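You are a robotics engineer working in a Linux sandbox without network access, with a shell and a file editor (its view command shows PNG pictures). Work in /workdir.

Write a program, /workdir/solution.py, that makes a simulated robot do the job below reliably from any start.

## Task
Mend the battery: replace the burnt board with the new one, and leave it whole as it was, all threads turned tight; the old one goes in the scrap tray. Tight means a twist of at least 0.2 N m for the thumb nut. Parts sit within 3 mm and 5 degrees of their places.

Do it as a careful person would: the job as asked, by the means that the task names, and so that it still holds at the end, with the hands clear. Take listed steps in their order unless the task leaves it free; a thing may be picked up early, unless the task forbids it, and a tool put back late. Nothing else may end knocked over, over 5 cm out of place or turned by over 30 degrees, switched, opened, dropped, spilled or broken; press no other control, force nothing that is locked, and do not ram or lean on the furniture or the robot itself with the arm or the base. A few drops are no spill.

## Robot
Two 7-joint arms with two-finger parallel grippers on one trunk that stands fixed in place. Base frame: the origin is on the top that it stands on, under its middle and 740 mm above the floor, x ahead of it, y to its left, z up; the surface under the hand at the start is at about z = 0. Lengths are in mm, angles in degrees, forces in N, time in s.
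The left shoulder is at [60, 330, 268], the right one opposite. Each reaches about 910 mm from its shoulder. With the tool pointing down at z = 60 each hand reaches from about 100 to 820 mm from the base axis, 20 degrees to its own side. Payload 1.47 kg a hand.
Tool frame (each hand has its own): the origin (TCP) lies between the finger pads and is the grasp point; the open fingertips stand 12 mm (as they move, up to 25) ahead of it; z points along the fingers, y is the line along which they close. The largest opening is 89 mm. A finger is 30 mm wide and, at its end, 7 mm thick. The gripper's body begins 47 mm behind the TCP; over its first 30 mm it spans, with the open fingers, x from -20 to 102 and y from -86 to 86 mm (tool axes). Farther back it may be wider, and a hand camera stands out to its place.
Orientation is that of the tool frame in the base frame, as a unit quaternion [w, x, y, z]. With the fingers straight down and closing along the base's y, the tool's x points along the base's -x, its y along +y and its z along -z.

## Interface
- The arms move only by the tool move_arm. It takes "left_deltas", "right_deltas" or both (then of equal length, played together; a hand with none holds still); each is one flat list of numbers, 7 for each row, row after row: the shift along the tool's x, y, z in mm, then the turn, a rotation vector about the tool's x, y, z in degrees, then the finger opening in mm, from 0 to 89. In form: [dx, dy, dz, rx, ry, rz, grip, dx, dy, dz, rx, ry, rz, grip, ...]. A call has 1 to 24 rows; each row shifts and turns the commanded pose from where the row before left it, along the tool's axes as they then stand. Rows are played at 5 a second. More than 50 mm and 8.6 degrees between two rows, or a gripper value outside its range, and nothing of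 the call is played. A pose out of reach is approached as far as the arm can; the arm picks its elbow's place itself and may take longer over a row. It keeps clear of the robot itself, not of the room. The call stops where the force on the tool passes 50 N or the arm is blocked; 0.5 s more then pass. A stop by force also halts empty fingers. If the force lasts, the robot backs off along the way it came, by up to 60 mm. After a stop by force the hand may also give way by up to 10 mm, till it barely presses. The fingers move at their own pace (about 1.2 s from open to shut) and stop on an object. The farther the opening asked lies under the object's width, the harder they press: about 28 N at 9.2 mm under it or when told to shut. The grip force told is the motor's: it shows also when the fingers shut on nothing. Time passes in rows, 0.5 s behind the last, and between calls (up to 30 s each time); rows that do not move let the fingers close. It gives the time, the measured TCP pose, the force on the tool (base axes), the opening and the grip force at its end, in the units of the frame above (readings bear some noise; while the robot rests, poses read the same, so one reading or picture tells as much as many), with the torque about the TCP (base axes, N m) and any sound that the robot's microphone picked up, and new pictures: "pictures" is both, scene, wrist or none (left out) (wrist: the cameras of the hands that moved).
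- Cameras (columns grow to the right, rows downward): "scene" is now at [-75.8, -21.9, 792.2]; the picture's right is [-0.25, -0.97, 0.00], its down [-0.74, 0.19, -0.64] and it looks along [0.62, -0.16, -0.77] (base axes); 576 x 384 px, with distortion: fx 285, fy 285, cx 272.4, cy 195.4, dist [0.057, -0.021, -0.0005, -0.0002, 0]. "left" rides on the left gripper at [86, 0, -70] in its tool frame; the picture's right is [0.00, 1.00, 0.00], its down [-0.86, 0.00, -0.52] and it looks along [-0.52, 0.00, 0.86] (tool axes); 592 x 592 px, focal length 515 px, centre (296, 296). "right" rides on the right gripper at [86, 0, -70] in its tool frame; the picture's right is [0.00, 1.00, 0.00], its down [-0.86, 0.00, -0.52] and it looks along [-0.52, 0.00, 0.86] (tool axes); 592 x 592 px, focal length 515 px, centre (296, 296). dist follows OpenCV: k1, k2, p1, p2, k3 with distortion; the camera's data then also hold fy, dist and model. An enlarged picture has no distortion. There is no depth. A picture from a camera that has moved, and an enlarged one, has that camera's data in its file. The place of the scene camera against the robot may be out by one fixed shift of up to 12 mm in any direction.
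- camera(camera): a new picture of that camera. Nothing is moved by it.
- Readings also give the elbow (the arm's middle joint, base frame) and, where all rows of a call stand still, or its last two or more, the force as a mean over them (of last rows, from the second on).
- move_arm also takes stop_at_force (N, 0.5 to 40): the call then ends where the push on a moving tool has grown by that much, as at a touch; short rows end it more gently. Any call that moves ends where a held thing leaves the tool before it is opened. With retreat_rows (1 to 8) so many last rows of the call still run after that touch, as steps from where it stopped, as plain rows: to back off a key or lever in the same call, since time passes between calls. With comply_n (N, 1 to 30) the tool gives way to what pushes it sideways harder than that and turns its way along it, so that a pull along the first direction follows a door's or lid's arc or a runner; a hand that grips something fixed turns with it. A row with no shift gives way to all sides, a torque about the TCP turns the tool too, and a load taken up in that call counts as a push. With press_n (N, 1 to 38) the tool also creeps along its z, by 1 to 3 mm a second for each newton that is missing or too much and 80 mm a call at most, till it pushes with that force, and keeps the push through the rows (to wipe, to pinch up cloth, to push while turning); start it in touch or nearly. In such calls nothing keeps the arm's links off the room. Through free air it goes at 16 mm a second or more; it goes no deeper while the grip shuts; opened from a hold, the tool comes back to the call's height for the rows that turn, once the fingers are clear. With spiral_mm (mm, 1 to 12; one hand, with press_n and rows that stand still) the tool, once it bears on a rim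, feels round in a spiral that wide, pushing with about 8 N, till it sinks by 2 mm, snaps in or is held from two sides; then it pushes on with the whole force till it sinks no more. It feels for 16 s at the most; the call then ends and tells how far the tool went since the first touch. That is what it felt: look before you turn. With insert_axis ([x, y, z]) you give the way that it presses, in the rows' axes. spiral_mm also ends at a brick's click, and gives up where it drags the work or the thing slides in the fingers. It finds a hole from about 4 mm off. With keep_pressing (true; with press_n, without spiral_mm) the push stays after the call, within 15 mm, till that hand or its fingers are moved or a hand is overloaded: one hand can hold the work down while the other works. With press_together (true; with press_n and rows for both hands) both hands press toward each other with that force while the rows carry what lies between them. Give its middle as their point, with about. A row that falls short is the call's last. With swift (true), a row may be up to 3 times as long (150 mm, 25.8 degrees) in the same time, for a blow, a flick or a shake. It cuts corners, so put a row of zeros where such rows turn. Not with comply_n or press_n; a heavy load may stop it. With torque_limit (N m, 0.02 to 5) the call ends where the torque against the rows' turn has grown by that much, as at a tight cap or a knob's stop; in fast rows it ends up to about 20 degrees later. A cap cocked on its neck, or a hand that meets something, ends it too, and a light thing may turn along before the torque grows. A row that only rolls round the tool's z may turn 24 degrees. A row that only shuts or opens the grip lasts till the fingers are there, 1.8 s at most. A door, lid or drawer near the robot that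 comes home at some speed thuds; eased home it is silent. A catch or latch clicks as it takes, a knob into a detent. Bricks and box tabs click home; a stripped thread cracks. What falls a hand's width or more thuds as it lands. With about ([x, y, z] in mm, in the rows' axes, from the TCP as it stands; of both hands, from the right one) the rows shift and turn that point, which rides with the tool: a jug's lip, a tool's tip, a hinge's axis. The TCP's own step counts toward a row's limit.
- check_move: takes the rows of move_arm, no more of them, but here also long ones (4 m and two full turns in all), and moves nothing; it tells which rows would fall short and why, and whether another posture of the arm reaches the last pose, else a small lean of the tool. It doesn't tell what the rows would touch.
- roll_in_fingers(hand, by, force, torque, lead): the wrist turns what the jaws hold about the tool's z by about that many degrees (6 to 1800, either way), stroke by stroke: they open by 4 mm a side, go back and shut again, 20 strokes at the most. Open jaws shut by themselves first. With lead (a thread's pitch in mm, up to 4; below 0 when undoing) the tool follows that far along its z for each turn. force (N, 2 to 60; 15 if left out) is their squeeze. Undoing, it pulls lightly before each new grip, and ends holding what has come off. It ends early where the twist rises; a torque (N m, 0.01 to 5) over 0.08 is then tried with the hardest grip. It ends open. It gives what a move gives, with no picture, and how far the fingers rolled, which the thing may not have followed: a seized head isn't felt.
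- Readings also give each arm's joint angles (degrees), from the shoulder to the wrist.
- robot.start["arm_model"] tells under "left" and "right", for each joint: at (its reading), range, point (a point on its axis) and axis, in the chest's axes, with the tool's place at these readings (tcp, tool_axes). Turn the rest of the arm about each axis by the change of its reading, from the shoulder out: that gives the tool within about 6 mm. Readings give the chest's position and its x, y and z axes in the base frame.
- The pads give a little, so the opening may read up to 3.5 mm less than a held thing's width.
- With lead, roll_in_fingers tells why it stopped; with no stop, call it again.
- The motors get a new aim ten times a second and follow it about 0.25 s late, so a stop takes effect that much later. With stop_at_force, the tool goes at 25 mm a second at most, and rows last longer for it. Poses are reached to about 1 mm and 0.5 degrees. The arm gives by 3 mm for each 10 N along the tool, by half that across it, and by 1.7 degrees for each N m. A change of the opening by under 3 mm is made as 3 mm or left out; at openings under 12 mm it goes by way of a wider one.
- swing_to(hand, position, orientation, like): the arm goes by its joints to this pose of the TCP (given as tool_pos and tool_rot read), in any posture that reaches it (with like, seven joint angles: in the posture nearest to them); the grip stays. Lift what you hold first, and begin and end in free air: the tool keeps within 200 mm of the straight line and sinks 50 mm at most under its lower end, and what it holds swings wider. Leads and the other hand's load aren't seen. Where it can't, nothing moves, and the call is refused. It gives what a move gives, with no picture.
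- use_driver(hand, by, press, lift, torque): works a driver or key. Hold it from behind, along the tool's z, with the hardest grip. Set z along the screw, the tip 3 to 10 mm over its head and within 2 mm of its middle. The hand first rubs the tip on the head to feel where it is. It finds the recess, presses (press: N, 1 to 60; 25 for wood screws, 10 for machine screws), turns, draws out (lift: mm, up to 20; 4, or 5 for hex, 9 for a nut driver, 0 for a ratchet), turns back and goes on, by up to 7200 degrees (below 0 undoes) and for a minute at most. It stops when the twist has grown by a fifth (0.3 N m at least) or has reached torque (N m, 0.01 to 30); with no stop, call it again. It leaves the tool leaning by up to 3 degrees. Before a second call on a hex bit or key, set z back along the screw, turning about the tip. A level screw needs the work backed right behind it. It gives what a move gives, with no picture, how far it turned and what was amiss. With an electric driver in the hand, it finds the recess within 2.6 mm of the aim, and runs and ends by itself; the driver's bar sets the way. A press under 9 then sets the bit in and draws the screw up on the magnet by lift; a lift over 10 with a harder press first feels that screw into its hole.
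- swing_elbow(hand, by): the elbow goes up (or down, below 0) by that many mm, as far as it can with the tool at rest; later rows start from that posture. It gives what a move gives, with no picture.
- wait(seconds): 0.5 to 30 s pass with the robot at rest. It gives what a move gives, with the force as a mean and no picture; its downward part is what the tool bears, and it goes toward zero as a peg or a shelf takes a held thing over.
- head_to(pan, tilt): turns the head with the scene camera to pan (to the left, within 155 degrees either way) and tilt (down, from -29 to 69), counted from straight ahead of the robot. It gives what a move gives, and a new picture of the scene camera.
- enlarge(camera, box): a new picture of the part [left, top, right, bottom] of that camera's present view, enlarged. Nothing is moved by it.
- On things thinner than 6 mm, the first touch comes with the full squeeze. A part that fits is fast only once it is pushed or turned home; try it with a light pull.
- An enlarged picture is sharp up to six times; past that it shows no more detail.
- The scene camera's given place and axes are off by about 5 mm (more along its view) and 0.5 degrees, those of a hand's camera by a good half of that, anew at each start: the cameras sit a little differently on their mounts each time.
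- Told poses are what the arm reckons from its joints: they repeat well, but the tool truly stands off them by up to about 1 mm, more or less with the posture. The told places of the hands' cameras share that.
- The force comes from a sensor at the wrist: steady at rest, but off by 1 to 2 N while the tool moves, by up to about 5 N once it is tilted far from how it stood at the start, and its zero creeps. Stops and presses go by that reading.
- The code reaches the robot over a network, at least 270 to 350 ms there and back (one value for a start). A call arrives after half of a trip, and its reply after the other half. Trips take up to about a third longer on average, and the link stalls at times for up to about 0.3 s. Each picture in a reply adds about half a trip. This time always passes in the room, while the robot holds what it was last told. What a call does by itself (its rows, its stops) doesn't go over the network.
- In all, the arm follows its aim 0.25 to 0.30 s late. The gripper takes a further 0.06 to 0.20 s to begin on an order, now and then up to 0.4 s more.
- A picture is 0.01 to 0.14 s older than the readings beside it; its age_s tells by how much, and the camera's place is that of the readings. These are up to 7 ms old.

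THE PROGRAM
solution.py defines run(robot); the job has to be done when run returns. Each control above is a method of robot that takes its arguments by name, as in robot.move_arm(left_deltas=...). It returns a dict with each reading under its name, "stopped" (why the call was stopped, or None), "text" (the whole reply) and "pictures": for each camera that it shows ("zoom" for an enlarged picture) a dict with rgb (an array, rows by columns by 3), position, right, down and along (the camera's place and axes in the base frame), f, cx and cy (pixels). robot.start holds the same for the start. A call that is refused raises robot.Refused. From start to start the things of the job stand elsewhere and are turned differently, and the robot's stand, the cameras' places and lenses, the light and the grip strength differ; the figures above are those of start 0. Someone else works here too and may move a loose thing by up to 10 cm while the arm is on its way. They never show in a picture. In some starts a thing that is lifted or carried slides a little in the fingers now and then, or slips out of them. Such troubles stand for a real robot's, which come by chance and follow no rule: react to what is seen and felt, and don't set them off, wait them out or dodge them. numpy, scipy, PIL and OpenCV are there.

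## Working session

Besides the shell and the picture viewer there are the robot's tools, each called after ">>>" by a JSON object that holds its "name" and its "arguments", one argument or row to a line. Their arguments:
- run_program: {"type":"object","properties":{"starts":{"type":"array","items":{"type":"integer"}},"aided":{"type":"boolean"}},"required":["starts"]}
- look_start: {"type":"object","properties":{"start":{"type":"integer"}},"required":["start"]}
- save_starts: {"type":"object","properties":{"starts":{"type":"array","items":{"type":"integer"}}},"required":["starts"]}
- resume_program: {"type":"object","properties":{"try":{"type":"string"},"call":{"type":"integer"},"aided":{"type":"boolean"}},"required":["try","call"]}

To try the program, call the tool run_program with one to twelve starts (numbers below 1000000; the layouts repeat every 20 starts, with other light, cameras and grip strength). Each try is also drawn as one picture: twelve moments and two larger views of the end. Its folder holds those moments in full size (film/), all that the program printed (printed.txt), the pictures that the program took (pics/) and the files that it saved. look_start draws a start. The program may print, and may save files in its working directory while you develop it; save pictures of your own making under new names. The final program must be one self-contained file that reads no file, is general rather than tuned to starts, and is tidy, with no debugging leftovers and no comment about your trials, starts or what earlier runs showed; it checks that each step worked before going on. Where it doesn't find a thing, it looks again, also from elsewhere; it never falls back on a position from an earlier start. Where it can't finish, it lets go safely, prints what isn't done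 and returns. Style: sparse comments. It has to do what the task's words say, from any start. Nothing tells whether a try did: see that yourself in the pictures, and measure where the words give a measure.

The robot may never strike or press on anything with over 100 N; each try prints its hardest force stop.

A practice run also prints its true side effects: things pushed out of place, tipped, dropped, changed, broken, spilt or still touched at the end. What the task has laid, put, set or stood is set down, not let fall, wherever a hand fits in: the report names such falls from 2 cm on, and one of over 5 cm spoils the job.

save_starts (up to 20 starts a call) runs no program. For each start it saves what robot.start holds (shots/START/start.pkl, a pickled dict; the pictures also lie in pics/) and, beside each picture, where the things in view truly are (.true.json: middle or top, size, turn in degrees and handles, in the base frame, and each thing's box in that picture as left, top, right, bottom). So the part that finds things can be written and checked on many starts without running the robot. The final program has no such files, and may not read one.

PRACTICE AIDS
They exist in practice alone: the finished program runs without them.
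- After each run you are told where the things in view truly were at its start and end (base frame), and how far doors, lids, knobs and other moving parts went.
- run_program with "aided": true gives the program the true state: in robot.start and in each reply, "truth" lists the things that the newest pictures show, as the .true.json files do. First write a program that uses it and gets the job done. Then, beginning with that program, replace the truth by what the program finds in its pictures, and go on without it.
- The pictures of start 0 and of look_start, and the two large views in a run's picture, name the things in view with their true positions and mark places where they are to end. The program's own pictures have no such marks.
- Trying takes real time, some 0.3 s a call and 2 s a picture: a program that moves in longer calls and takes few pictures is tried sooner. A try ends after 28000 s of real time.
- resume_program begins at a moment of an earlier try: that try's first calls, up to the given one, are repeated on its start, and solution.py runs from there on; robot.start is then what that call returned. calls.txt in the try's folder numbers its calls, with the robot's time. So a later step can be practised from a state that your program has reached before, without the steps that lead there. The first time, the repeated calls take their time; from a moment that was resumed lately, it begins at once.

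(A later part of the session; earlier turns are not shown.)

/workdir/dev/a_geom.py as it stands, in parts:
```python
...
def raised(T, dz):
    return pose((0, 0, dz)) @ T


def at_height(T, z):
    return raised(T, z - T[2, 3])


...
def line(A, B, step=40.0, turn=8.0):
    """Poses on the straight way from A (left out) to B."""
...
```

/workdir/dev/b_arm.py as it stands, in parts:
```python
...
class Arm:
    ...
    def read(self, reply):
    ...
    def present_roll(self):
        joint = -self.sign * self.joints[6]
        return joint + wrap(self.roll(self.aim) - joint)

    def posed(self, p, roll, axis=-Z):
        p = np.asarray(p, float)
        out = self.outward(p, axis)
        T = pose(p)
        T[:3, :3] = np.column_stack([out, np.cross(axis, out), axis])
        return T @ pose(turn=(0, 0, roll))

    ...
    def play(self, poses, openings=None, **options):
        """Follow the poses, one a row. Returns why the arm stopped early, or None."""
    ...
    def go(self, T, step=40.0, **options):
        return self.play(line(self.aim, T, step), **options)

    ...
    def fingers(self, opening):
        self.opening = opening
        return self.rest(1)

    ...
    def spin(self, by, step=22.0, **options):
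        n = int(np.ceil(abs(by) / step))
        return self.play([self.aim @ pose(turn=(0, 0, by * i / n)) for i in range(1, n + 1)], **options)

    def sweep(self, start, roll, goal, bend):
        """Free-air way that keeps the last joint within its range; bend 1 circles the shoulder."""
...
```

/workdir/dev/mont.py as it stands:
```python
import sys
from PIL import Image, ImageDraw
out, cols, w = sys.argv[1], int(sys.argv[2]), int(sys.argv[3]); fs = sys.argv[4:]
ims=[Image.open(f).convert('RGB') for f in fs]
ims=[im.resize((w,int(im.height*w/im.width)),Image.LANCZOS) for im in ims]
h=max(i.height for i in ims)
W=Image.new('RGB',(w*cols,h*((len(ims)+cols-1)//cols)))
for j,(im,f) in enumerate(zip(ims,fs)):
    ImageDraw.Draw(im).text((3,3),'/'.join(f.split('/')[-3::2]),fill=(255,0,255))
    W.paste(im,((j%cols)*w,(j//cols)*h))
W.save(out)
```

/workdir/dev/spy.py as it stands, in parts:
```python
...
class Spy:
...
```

```bash
cd /workdir; cat > dev/show.sh <<'EOF'
#!/bin/bash
# show.sh log from to : compact view, truth appended to the call's line
sed -E 's/ q\[[^]]*\]//; s/ tilt0\.[0-9]//; s/move_ //; s/\(right hand\)|\(left hand\)//' $1 | awk -v a=$2 -v b=$3 '/^#/{n=substr($1,2)+0} n>=a&&n<=b{ if ($1=="T") printf " %s", $0; else printf "\n%s", $0 }' | tr -s ' ' | cut -c1-${4:-200}
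EOF
chmod +x dev/show.sh; dev/show.sh runs/011_start23/log.txt 13 45 170 | sed -E "s/\{'[a-z_]*': /{/"; dev/show.sh runs/011_start23/log.txt 60 100 170 | sed -E "s/\{'[a-z_]*': /{/; s/p\[[^]]*\]//"
```

```text
#13 R t77 n24 g15.0 p[259.6,-140.0,104.0] yaw163.7 F[1.8,2.7,-5.5] Mz-0.02 gap25.2/25 T (thumbn,[260,-140,85],-122,0)
#14 R t84 n24 g15.0 p[259.6,-140.3,106.5] yaw163.6 F[0.3,0.6,-0.6] Mz0.01 gap25.2/26 T (thumbn,[259,-141,87],119,0)
#15 R t86 n1 g15.0 p[259.9,-139.9,119.7] yaw163.4 F[0.4,0.1,-0.4] Mz-0.01 gap25.2/26 T (thumbn,[260,-140,100],119,0)
#16 camer R {'right'} taken T (thumbn,[260,-140,100],118,0)
#17 R t88 n3 g15.0 p[262.2,-140.6,111.1] yaw163.4 F[0.1,0.3,-0.4] Mz0.00 gap25.2/25 T (thumbn,[262,-141,92],118,0)
#18 R {4} t90 n12 g15.0 p[262.1,-140.4,106.5] yaw163.4 F[0.2,0.3,0.7] Mz0.00 gap25.2/26 stopped in row 8 : TOUCH T (thumbn,[262,-141,88],118,0)
#19 R t92 n2 g15.0 p[262.1,-140.4,106.5] yaw163.4 F[0.1,0.2,0.3] Mz0.01 gap25.2/25 
#20 camer R {'right'} taken
#21 R t93 n1 g15.0 p[261.7,-140.0,114.5] yaw163.4 F[0.2,0.4,-0.7] Mz0.00 gap25.2/25 T (thumbn,[262,-141,95],119,0)
#22 R t95 n3 g15.0 p[260.7,-140.2,112.3] yaw163.0 F[0.1,0.3,-0.4] Mz0.00 gap25.2/26 T (thumbn,[261,-141,93],118,0)
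#23 R {4} t98 n12 g15.0 p[260.7,-139.9,104.0] yaw163.0 F[0.6,0.9,-2.6] Mz0.00 gap24.8/25 stopped in row 10 : TOUCH T (thumbn,[260,-140,85],118,0)
#24 R t99 n2 g15.0 p[260.7,-139.9,104.0] yaw163.0 F[0.3,0.6,-2.7] Mz0.00 gap24.8/25 
#25 camer R {'right'} taken T (thumbn,[261,-140,87],118,0)
#26 R t101 n1 g15.0 p[261.1,-139.7,112.7] yaw163.0 F[0.1,0.5,-0.5] Mz0.01 gap24.8/25 T (thumbn,[261,-140,94],118,0)
#27 R t102 n3 g15.0 p[260.0,-139.8,112.4] yaw163.7 F[0.0,0.2,-0.4] Mz0.00 gap24.8/25 T (thumbn,[260,-140,94],119,0)
#28 R {4} t105 n12 g15.0 p[259.8,-140.2,103.9] yaw163.7 F[-0.2,-1.5,-1.8] Mz0.00 gap24.8/25 stopped in row 9 : TOUCH T (thumbn,[259,-140,85],119,0)
#29 R t106 n2 g15.0 p[259.8,-140.2,103.9] yaw163.7 F[-0.8,-2.2,-2.6] Mz0.00 gap24.8/25 T (thumbn,[260,-140,85],119,0)
#30 camer R {'right'} taken
#31 R t108 n2 g15.0 p[259.7,-140.2,103.9] yaw163.7 F[-3.8,-1.2,-0.1] Mz0.00 gap24.8/25 
#32 R {0.15} t111 n10 g15.0 p[259.9,-139.8,103.2] yaw-76.2 F[-4.3,-1.1,-0.1] Mz0.03 gap25.2/25 T (thumbn,[260,-140,85],-121,0)
#33 R t112 n3 g15.0 p[260.0,-139.9,103.2] yaw-76.2 F[-1.8,2.5,-8.6] Mz0.03 gap25.2/25 
#34 R t114 n1 g15.0 p[260.1,-139.9,103.2] yaw-76.4 F[-1.6,-0.9,-0.9] Mz0.02 gap25.2/25 
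#35 R t117 n11 g35.0 p[261.0,-139.6,103.3] yaw163.8 F[0.1,0.0,-0.1] Mz0.01 gap35.3/0 
#36 R t119 n2 g15.0 p[260.7,-140.0,103.1] yaw163.7 F[-0.4,-1.8,0.0] Mz0.00 gap25.2/25 
#37 R {0.15} t122 n10 g15.0 p[260.3,-139.6,102.4] yaw-76.6 F[-3.9,-0.3,0.5] Mz0.03 gap25.2/25 T (thumbn,[260,-140,84],-1,0)
#38 R t124 n3 g15.0 p[260.1,-139.6,102.4] yaw-76.6 F[1.6,2.0,-8.3] Mz-0.02 gap25.2/25 
#39 R t125 n1 g15.0 p[260.2,-139.6,102.4] yaw-76.5 F[-4.4,-0.1,0.1] Mz-0.01 gap25.2/25 
#40 R t129 n11 g35.0 p[260.5,-139.8,102.6] yaw163.4 F[-0.3,0.3,0.0] Mz0.00 gap35.3/0 
#41 R t131 n2 g15.0 p[260.4,-140.0,102.1] yaw163.3 F[-1.0,-2.1,1.8] Mz0.00 gap25.2/25 
#42 R {0.15} t135 n10 g15.0 p[260.4,-139.9,101.3] yaw-76.2 F[1.0,0.8,-0.2] Mz-0.02 gap25.2/25 T (thumbn,[260,-140,83],119,0)
#43 R t136 n3 g15.0 p[260.0,-139.9,101.3] yaw-76.2 F[3.0,3.5,-7.7] Mz-0.02 gap25.2/25 T (thumbn,[260,-140,84],119,0)
#44 R t138 n1 g15.0 p[260.1,-139.9,101.3] yaw-76.1 F[-1.4,2.3,-2.0] Mz-0.01 gap25.2/25 T (thumbn,[260,-140,83],119,0)
#45 R t142 n11 g35.0 p[260.6,-139.9,102.5] yaw163.6 F[-0.2,0.2,0.1] Mz0.00 gap35.3/0 

#60 R t185 n11 g35.0  yaw163.7 F[0.1,0.2,0.0] Mz0.00 gap35.3/0 
#61 R t187 n2 g15.0  yaw163.4 F[-0.5,-2.1,0.1] Mz0.01 gap25.2/26 
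#62 R {0.15} t191 n10 g15.0  yaw-76.4 F[-3.5,0.0,0.8] Mz0.03 gap25.2/25 T (thumbn,[260,-140,79],119,0)
#63 R t194 n11 g35.0  yaw163.6 F[-0.1,0.2,0.2] Mz0.00 gap35.3/0 
#64 R t196 n2 g15.0  yaw163.4 F[0.0,0.3,0.1] Mz0.06 gap25.2/25 
#65 R {0.15} t198 n10 g15.0  yaw152.9 F[-0.3,-0.2,0.6] Mz-0.26 gap25.6/26 stopped in row 2 : the torque grew by the amount asked; the 
#66 R t199 n2 g15.0  yaw153.1 F[-1.0,-0.1,1.6] Mz-0.09 gap25.6/25 T (service,[260,-70,79],-90,0)
#67 R t200 n1 g15.0  yaw149.9 F[0.2,0.2,0.0] Mz0.17 gap25.2/26 T (service,[260,-70,78],-90,0)
#68 R t201 n1 g15.0  yaw146.2 F[-0.4,-0.4,0.7] Mz0.27 gap25.2/26 T (service,[260,-70,79],-90,0)
#69 R t202 n1 g15.0  yaw142.0 F[0.1,0.6,0.2] Mz0.22 gap25.6/25 T (service,[260,-70,78],-90,0)
#70 R t204 n1 g15.0  yaw138.1 F[0.3,-0.2,0.1] Mz0.22 gap25.6/26 T (service,[260,-70,79],-90,0) (thumbn,[260,-140,79],103,0)
#71 R t205 n1 g15.0  yaw133.9 F[-0.1,0.0,0.0] Mz0.18 gap25.9/26 T (service,[260,-70,78],-90,0)
#72 R t206 n1 g15.0  yaw129.6 F[-2.9,0.4,0.9] Mz0.11 gap25.9/27 T (service,[260,-70,79],-90,0)
#73 R t207 n1 g15.0  yaw125.7 F[-0.2,-0.4,0.5] Mz0.07 gap25.6/26 T (service,[260,-70,78],-90,0)
#74 R t208 n1 g15.0  yaw121.8 F[-0.3,0.0,0.1] Mz0.08 gap25.2/25 
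#75 R t209 n1 g15.0  yaw118.0 F[-2.8,0.8,1.2] Mz0.19 gap24.8/25 T (service,[260,-70,79],-90,0)
#76 R t210 n1 g15.0  yaw114.2 F[-3.0,0.0,1.4] Mz0.33 gap25.2/26 
#77 R t211 n1 g15.0  yaw110.0 F[-0.5,-0.1,0.2] Mz0.24 gap25.6/26 T (service,[260,-70,78],-90,0)
#78 R t212 n1 g15.0  yaw106.0 F[-0.4,-0.3,0.5] Mz0.17 gap25.9/27 
#79 R t214 n1 g35.0  yaw105.4 F[0.2,0.2,-0.1] Mz0.01 gap34.7/0 T (thumbn,[260,-140,79],102,0)
#80 R t216 n3 g35.0  yaw165.9 F[-0.1,0.2,0.0] Mz0.01 gap34.7/0 
#81 R t217 n1 g0.0  yaw165.7 F[-0.3,-0.1,1.8] Mz0.00 gap25.9/28 
#82 R t218 n1 g0.0  yaw157.9 F[1.0,0.2,0.3] Mz0.11 gap25.6/29 T (service,[260,-70,79],-90,0)
#83 R t219 n1 g0.0  yaw149.7 F[0.7,-0.3,0.1] Mz0.09 gap25.2/27 
#84 R t220 n1 g0.0  yaw141.8 F[-0.2,0.2,0.7] Mz0.28 gap25.6/28 T (service,[260,-70,78],-90,0)
#85 R t222 n1 g0.0  yaw133.8 F[0.3,0.5,0.2] Mz0.17 gap25.9/28 
#86 R t223 n1 g0.0  yaw125.7 F[0.3,0.4,0.0] Mz0.08 gap25.6/28 
#87 R t224 n1 g0.0  yaw117.7 F[-0.4,-0.2,0.4] Mz0.16 gap25.2/28 
#88 R t225 n1 g35.0  yaw117.7 F[-0.2,-0.1,-0.2] Mz0.00 gap35.3/0 
#89 R t227 n3 g35.0  yaw177.6 F[-0.1,0.2,0.2] Mz0.01 gap35.3/0 
#90 R t229 n1 g15.0  yaw177.4 F[0.4,0.6,0.8] Mz-0.03 gap25.2/24 
#91 R t230 n1 g15.0  yaw178.9 F[0.4,0.4,0.4] Mz-0.25 gap25.2/26 
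#92 R t231 n1 g15.0  yaw-179.3 F[0.4,1.0,0.1] Mz-0.24 gap25.2/25 
#93 R t232 n1 g15.0  yaw-176.8 F[1.7,-0.5,0.5] Mz-0.24 gap25.6/26 T (service,[260,-70,79],-90,0)
#94 R t233 n1 g15.0  yaw-175.1 F[0.2,0.4,-0.1] Mz-0.26 gap25.6/26 T (thumbn,[260,-140,79],103,0)
#95 R t234 n1 g15.0  yaw-173.2 F[0.0,0.3,0.2] Mz-0.23 gap25.6/26 
#96 R t235 n1 g15.0  yaw-170.8 F[0.0,0.2,0.1] Mz-0.18 gap25.9/26 
#97 R t236 n1 g15.0  yaw-169.1 F[0.5,0.7,-0.2] Mz-0.11 gap25.9/27 T (service,[260,-70,78],-90,0)
#98 R t238 n1 g15.0  yaw-166.9 F[0.1,0.5,0.0] Mz-0.16 gap25.9/26 T (service,[260,-70,79],-90,0)
#99 R t239 n1 g15.0  yaw-164.9 F[0.0,0.2,0.2] Mz-0.13 gap25.9/27 
#100 R t240 n1 g15.0  yaw-162.6 F[0.2,0.2,0.1] Mz-0.12 gap25.6/27 T (service,[260,-70,78],-90,0)
```

```bash
cd /workdir; for s in 23 42; do dev/show.sh runs/011_start$s/log.txt 5 7 170 | sed -E "s/\{'[a-z_]*': /{/"; done; dev/show.sh runs/011_start42/log.txt 62 100 170 | sed -E "s/\{'[a-z_]*': /{/; s/p\[[^]]*\]//; s/F\[[^]]*\]//; s/\(service[^)]*\)//; s/ R t[0-9]* n1//; s/ T *$//" | paste - - -
cat > dev/p9.py <<'EOF'

def run(robot):
    robot = Spy(robot)
    L, R = Arm(robot, "left"), Arm(robot, "right")
    def tr(A, T, z=150):
        H = at_height(T, max(z, T[2,3]))
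        A.play(A.sweep(A.aim, A.present_roll(), H, 0.5) + line(H, T) + [T])
    def roll(**k):
        R.read(robot.roll_in_fingers(hand="right", **k)); R.aim = R.tool; R.opening = R.gap; robot.camera(camera="right")
    tr(L, L.posed([330, 450, 380], 0), 380)
    R.opening = 38
    xy = [t["centre"][:2] for t in robot.truth if t["name"] == "thumb nut"]; xy.sort(key=lambda p: p[1]); xy = xy[0]
    at = lambda z, roll, dx=0: R.posed([xy[0] + dx, xy[1], z], roll)
    tr(R, at(98, 30))
    R.fingers(0)
    for k in range(10): R.spin(-2)
    R.spin(-40); R.fingers(35); R.go(at(98, -30))
    roll(by=120, force=60, torque=0.35, lead=1)
    roll(by=60, force=60, torque=0.6)
    R.go(at(98, 30)); R.fingers(0)
    for k in range(8): R.spin(-2)
    R.spin(-60); R.fingers(35)
    roll(by=-90, force=60, torque=0.6, lead=-1)
    R.go(raised(R.aim, 40))
EOF
cat dev/a_geom.py dev/b_arm.py dev/spy.py dev/p9.py > solution.py
```

```text
#5 R t21 n12 g15.0 p[259.9,-139.5,98.9] yaw163.9 F[1.4,2.8,-4.8] Mz-0.01 gap25.2/26 T (thumbn,[260,-140,80],118,0)
#6 R t28 n24 g15.0 p[260.0,-139.9,99.3] yaw163.9 F[1.7,2.9,-5.0] Mz0.00 gap25.2/25 T (thumbn,[260,-140,81],-2,0)
#7 R t35 n24 g15.0 p[259.7,-139.9,99.8] yaw163.8 F[1.7,2.9,-4.2] Mz-0.02 gap25.2/25 T (thumbn,[260,-140,81],-122,0)

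#5 R t21 n12 g15.0 p[259.7,-140.3,99.6] yaw163.7 F[1.8,2.3,-5.1] Mz-0.01 gap25.3/20 T (thumbn,[260,-140,80],118,0)
#6 R t28 n24 g15.0 p[259.3,-140.3,100.4] yaw163.7 F[1.7,1.9,-5.3] Mz-0.02 gap25.3/21 T (thumbn,[260,-140,81],-2,0)
#7 R t35 n24 g15.0 p[259.4,-140.4,100.7] yaw163.8 F[1.7,2.9,-5.7] Mz0.02 gap25.3/21 T (thumbn,[260,-140,81],-122,0)
	#62 R {0.15} t185 n10 g15.0  yaw-76.8  Mz0.01 gap25.3/21 T (thumbn,[261,-140,80],118,0)	#631 g35.0  yaw163.8  Mz-0.01 gap34.4/0 
#64 R t190 n2 g15.0  yaw163.4  Mz-0.02 gap25.3/21 	#65 R {0.15} t191 n10 g15.0  yaw141.6  Mz-0.01 gap25.3/21 stopped in row 3 : the torque grew by the amount asked; the 	#66 R t192 n2 g15.0  yaw141.5  Mz-0.05 gap25.3/21 
#67 g15.0  yaw138.1  Mz0.25 gap25.3/21 	#68 g15.0  yaw134.2  Mz0.24 gap25.6/20 T (thumbn,[261,-140,79],93,0)	#69 g15.0  yaw129.8  Mz0.17 gap25.6/22 
#70 g15.0  yaw126.0  Mz0.17 gap26.0/21 	#71 g15.0  yaw122.0  Mz0.17 gap26.0/21 	#72 g15.0  yaw118.0  Mz0.12 gap26.0/21 T (thumbn,[261,-140,79],92,0)
#73 g15.0  yaw113.9  Mz0.07 gap25.6/20 	#74 g15.0  yaw110.0  Mz0.04 gap25.3/21 	#75 g15.0  yaw106.3  Mz0.24 gap25.3/21 
#76 g15.0  yaw102.0  Mz0.27 gap25.6/21 	#77 g15.0  yaw98.2  Mz0.19 gap25.6/20 	#78 g15.0  yaw93.9  Mz0.15 gap26.0/21 
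#79 g35.0  yaw93.9  Mz-0.01 gap35.1/0 	#80 R t208 n3 g35.0  yaw153.8  Mz0.00 gap35.1/0 	#81 g0.0  yaw153.6  Mz0.01 gap26.0/21 
#82 g0.0  yaw145.8  Mz0.09 gap25.6/21 	#83 g0.0  yaw137.8  Mz0.13 gap25.3/21 	#84 g0.0  yaw129.9  Mz0.21 gap25.6/21 
#85 g0.0  yaw121.8  Mz0.12 gap26.0/21 	#86 g0.0  yaw113.7  Mz0.05 gap25.6/21 T (thumbn,[261,-140,79],91,0)	#87 g0.0  yaw105.8  Mz0.21 gap25.3/21 
#88 g35.0  yaw105.8  Mz0.01 gap34.4/0 	#89 R t219 n3 g35.0  yaw165.7  Mz0.01 gap34.4/0 	#90 g15.0  yaw165.6  Mz0.05 gap25.3/21 
#91 g15.0  yaw167.1  Mz-0.20 gap25.3/21 T (thumbn,[261,-140,79],92,0)	#92 g15.0  yaw169.1  Mz-0.30 gap25.3/21 	#93 g15.0  yaw171.1  Mz-0.15 gap25.3/21 T (thumbn,[261,-140,79],94,0)
#94 g15.0  yaw173.3  Mz-0.24 gap25.3/20 T (thumbn,[261,-140,79],96,0)	#95 g15.0  yaw175.3  Mz-0.20 gap25.3/20 T (thumbn,[261,-140,79],98,0)	#96 g15.0  yaw177.5  Mz-0.16 gap25.3/21 T (thumbn,[261,-140,79],100,0)
#97 g15.0  yaw179.4  Mz-0.17 gap25.3/21 T  (thumbn,[261,-140,79],102,0)	#98 g15.0  yaw-178.6  Mz-0.10 gap25.3/22 T (thumbn,[261,-140,80],104,0)	#99 g15.0  yaw-176.3  Mz-0.10 gap25.3/21 T (thumbn,[261,-140,80],106,0)
#100 g15.0  yaw-174.4  Mz-0.06 gap25.3/21 T (thumbn,[261,-140,80],108,0)		
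```

>>> {"name": "run_program", "arguments": {
  "starts": [23,42,68,95],
  "aided": true
}}

```text
start 23: the program ran to its end; ended at 78 s after 37 calls; force stops 0; side effects: none; picture: runs/012_start23/film.png
truly, at the start (base frame, mm): new board middle [197.0, 228.0, 8.0], turned 42.0 degrees; service hatch middle [260.0, -70.0, 79.0], turned -90.0 degrees; thumb nut middle [260.0, 0.0, 79.0], turned -90.0 degrees; thumb nut middle [260.0, -140.0, 79.0], turned -90.0 degrees; scrap top [223.0, -388.0, 4.0], turned -104.0 degrees; scooter pack middle [260.0, -40.0, 44.0], turned -90.0 degrees; leaflet middle [554.0, -131.0, 133.0], turned -102.0 degrees; scrap tray middle [223.0, -388.0, 15.0], turned -104.0 degrees
truly, at the end (base frame, mm): new board middle [197.0, 228.0, 8.0], turned 42.0 degrees; service hatch middle [260.0, -70.0, 79.0], turned -90.0 degrees; thumb nut middle [260.0, 0.0, 79.0], turned -90.0 degrees; thumb nut middle [260.0, -140.0, 80.0], turned -78.0 degrees; scrap top [223.0, -388.0, 4.0], turned -104.0 degrees; scooter pack middle [260.0, -40.0, 44.0], turned -90.0 degrees; scrap tray middle [223.0, -388.0, 15.0], turned -104.0 degrees; leaflet middle [554.0, -131.0, 133.0], turned -102.0 degrees

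start 42: the program ran to its end; ended at 77 s after 37 calls; force stops 0; side effects: none; picture: runs/012_start42/film.png
truly, at the start (base frame, mm): new board middle [170.0, 247.0, 8.0], turned 87.0 degrees; service hatch middle [260.0, -70.0, 79.0], turned -90.0 degrees; thumb nut middle [260.0, 0.0, 79.0], turned -90.0 degrees; thumb nut middle [260.0, -140.0, 79.0], turned -90.0 degrees; scrap top [327.0, -346.0, 4.0], turned -123.0 degrees; leaflet middle [555.0, -210.0, 133.0], turned -84.0 degrees; scrap tray middle [327.0, -346.0, 15.0], turned -123.0 degrees; scooter pack middle [260.0, -40.0, 44.0], turned -90.0 degrees
truly, at the end (base frame, mm): new board middle [170.0, 247.0, 8.0], turned 87.0 degrees; service hatch middle [260.0, -70.0, 79.0], turned -90.0 degrees; thumb nut middle [260.0, 0.0, 79.0], turned -90.0 degrees; thumb nut middle [260.0, -140.0, 80.0], turned 12.0 degrees; scrap top [327.0, -346.0, 4.0], turned -123.0 degrees; scooter pack middle [260.0, -40.0, 44.0], turned -90.0 degrees; scrap tray middle [327.0, -346.0, 15.0], turned -123.0 degrees; leaflet middle [555.0, -210.0, 133.0], turned -84.0 degrees

start 68: the program ran to its end; ended at 81 s after 37 calls; force stops 0; side effects: none; picture: runs/012_start68/film.png
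truly, at the start (base frame, mm): new board middle [276.0, 194.0, 8.0], turned -26.0 degrees; service hatch middle [260.0, -70.0, 79.0], turned -90.0 degrees; thumb nut middle [260.0, 0.0, 79.0], turned -90.0 degrees; thumb nut middle [260.0, -140.0, 79.0], turned -90.0 degrees; scrap top [252.0, -303.0, 4.0], turned -108.0 degrees; leaflet middle [518.0, -229.0, 133.0], turned -79.0 degrees; scooter pack middle [260.0, -40.0, 44.0], turned -90.0 degrees; scrap tray middle [252.0, -303.0, 15.0], turned -108.0 degrees
truly, at the end (base frame, mm): new board middle [276.0, 194.0, 8.0], turned -26.0 degrees; service hatch middle [260.0, -70.0, 79.0], turned -90.0 degrees; thumb nut middle [260.0, 0.0, 79.0], turned -90.0 degrees; thumb nut middle [260.0, -140.0, 80.0], turned 44.0 degrees; scrap top [252.0, -303.0, 4.0], turned -108.0 degrees; scooter pack middle [260.0, -40.0, 44.0], turned -90.0 degrees; scrap tray middle [252.0, -303.0, 15.0], turned -108.0 degrees; leaflet middle [518.0, -229.0, 133.0], turned -79.0 degrees

start 95: the program ran to its end; ended at 78 s after 37 calls; force stops 0; side effects: none; picture: runs/012_start95/film.png
truly, at the start (base frame, mm): new board middle [157.0, 210.0, 8.0], turned -151.0 degrees; service hatch middle [260.0, -70.0, 79.0], turned -90.0 degrees; thumb nut middle [260.0, 0.0, 79.0], turned -90.0 degrees; thumb nut middle [260.0, -140.0, 79.0], turned -90.0 degrees; scrap top [260.0, -329.0, 4.0], turned -99.0 degrees; leaflet middle [544.0, -130.0, 133.0], turned -84.0 degrees; scrap tray middle [260.0, -329.0, 15.0], turned -99.0 degrees; scooter pack middle [260.0, -40.0, 44.0], turned -90.0 degrees
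truly, at the end (base frame, mm): new board middle [157.0, 210.0, 8.0], turned -151.0 degrees; service hatch middle [260.0, -70.0, 79.0], turned -90.0 degrees; thumb nut middle [260.0, 0.0, 79.0], turned -90.0 degrees; thumb nut middle [260.0, -140.0, 80.0], turned 42.0 degrees; scrap top [260.0, -329.0, 4.0], turned -99.0 degrees; scooter pack middle [260.0, -40.0, 44.0], turned -90.0 degrees; scrap tray middle [260.0, -329.0, 15.0], turned -99.0 degrees; leaflet middle [544.0, -130.0, 133.0], turned -84.0 degrees
```

```bash
cd /workdir; for s in 23 42 68 95; do echo "== $s"; awk '/^#/{n=substr($1,2)+0} n>=5{ if ($1=="T") { if (match($0,/thumbn,\[[0-9]+,-140,[0-9]+\],-?[0-9]+/)) {s=substr($0,RSTART,RLENGTH); sub(/.*\],/,"",s); printf "<%s>", s} } else if ($2=="roll_") {sub(/ p\[.*\] Mz/," Mz"); printf "\n%s\n", $0} else if (match($0,/Mz[^ ]* gap[^ ]*/)) printf " %s", substr($0,RSTART+2,RLENGTH-2) }' runs/012_start$s/log.txt | sed -E 's/ gap2[56]\.[0-9]//g' | cut -c1-260; echo; done
```

```text
== 23
 0.02/28 -0.20 gap24.8/28 -0.25/28 -0.20/28<-88> -0.16/28<-86> -0.05/28<-84> -0.07/28<-82> 0.01/28<-80> -0.03/28<-77> -0.06/28<-76> -0.02/28<-73> -0.02/28<-34> 0.01 gap35.3/0<-33> 0.00 gap35.3/0
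#19 roll_ R {'by': 120, 'force': 60, 'torque': 0.35, 'lead': 1} t41 n0 g Mz0.00 gap38.3/0 fingers rolled: 120.0 / strokes: 2
<-98>
#21 roll_ R {'by': 60, 'force': 60, 'torque': 0.6} t50 n0 g Mz0.00 gap38.3/0 fingers rolled: 60.0 / strokes: 1
<-100> 0.00 gap38.3/0 -0.16/28 -0.19/28 -0.18/28<-99> -0.15/28 -0.11/27 -0.14/28 -0.10/27 -0.09/28 -0.06/29 -0.07/28<-97> 0.00 gap34.4/0
#35 roll_ R {'by': -90, 'force': 60, 'torque': 0.6, 'lead': -1} t76 n0 g Mz0.00 gap38.0/0 fingers rolled: -90.0 / strokes: 2
<-78> 0.00 gap38.0/0

== 42
 0.02/20 -0.20 gap24.9/21 -0.24/21<-88> -0.20/21<-86> 0.01/21<-84> -0.14/21<-82> -0.11/21<-80> -0.04/21<-78> 0.05/21<-76> -0.05/21<-74> -0.04/21<-72> 0.01/21<-32> 0.00 gap35.1/0 0.00 gap35.1/0
#19 roll_ R {'by': 120, 'force': 60, 'torque': 0.35, 'lead': 1} t40 n0 g Mz-0.01 gap38.4/0 fingers rolled: 120.0 / strokes: 2
<-95>
#21 roll_ R {'by': 60, 'force': 60, 'torque': 0.6} t48 n0 g Mz0.00 gap38.4/0 fingers rolled: 60.0 / strokes: 1
<-96> -0.01 gap38.4/0 -0.08/21 -0.27/21 -0.25/21 -0.23/21 -0.17/21 -0.15/21<-95> -0.18/20 -0.14/21 -0.09/21 -0.08/21<-78> 0.00 gap35.1/0
#35 roll_ R {'by': -90, 'force': 60, 'torque': 0.6, 'lead': -1} t75 n0 g Mz-0.01 gap38.4/0 fingers rolled: -90.0 / strokes: 2
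<12> -0.01 gap38.4/0

== 68
 0.14/24 -0.26/24<-89> -0.22/24<-87> -0.14/24<-85> -0.02/24<-83> -0.10/24<-81> 0.02/24<-79> -0.02/23<-77> -0.06/24<-75> 0.03/24<-73> 0.01/24<-71> -0.01/24<-31> 0.00 gap35.2/0 0.00 gap35.2/0
#19 roll_ R {'by': 120, 'force': 60, 'torque': 0.35, 'lead': 1} t41 n0 g Mz0.00 gap38.5/0 fingers rolled: 120.0 / strokes: 2
<-97>
#21 roll_ R {'by': 60, 'force': 60, 'torque': 0.6} t50 n0 g Mz0.00 gap38.5/0 fingers rolled: 60.0 / strokes: 1
 -0.01 gap38.5/0 0.03/24 -0.26/24 -0.10/24 -0.22/23<-96> -0.19/24 -0.21/23 -0.08/24 -0.16/24<-95> -0.10/24 -0.03/24<-46> 0.00 gap35.2/0
#35 roll_ R {'by': -90, 'force': 60, 'torque': 0.6, 'lead': -1} t79 n0 g Mz0.00 gap38.5/0 fingers rolled: -90.0 / strokes: 2
<44> -0.01 gap38.1/0

== 95
 0.00/28 -0.23/28 -0.22/29<-88> -0.05/27<-86> -0.16/28<-84> -0.11/28<-82> -0.08/28<-80> 0.10/28<-78> -0.01/28<-76> -0.02/28<-74> -0.04/28<-72> 0.03/28<-32> 0.00 gap35.2/0 0.00 gap35.2/0
#19 roll_ R {'by': 120, 'force': 60, 'torque': 0.35, 'lead': 1} t40 n0 g Mz0.00 gap38.4/0 fingers rolled: 120.0 / strokes: 2
<-98>
#21 roll_ R {'by': 60, 'force': 60, 'torque': 0.6} t49 n0 g Mz0.00 gap38.4/0 fingers rolled: 60.0 / strokes: 1
<-100> 0.00 gap38.4/0 0.08/28 -0.28/28<-99> -0.23/27 -0.19/28 -0.20/28 -0.15/28 -0.13/28<-98> -0.06/28 -0.13/29 0.03/28<-48> 0.00 gap35.2/0
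#35 roll_ R {'by': -90, 'force': 60, 'torque': 0.6, 'lead': -1} t76 n0 g Mz0.01 gap38.4/0 fingers rolled: -90.0 / strokes: 2
<42> 0.01 gap38.4/0
```

```bash
cd /workdir
python3 dev/mont.py tmp/a.png 6 290 $(for i in 1 2 4 5 6 8 9 10 11 13 14 16; do echo shots/$i/pics/000_right.png shots/$i/pics/000_left.png; done)
```

```text
(no output)
```

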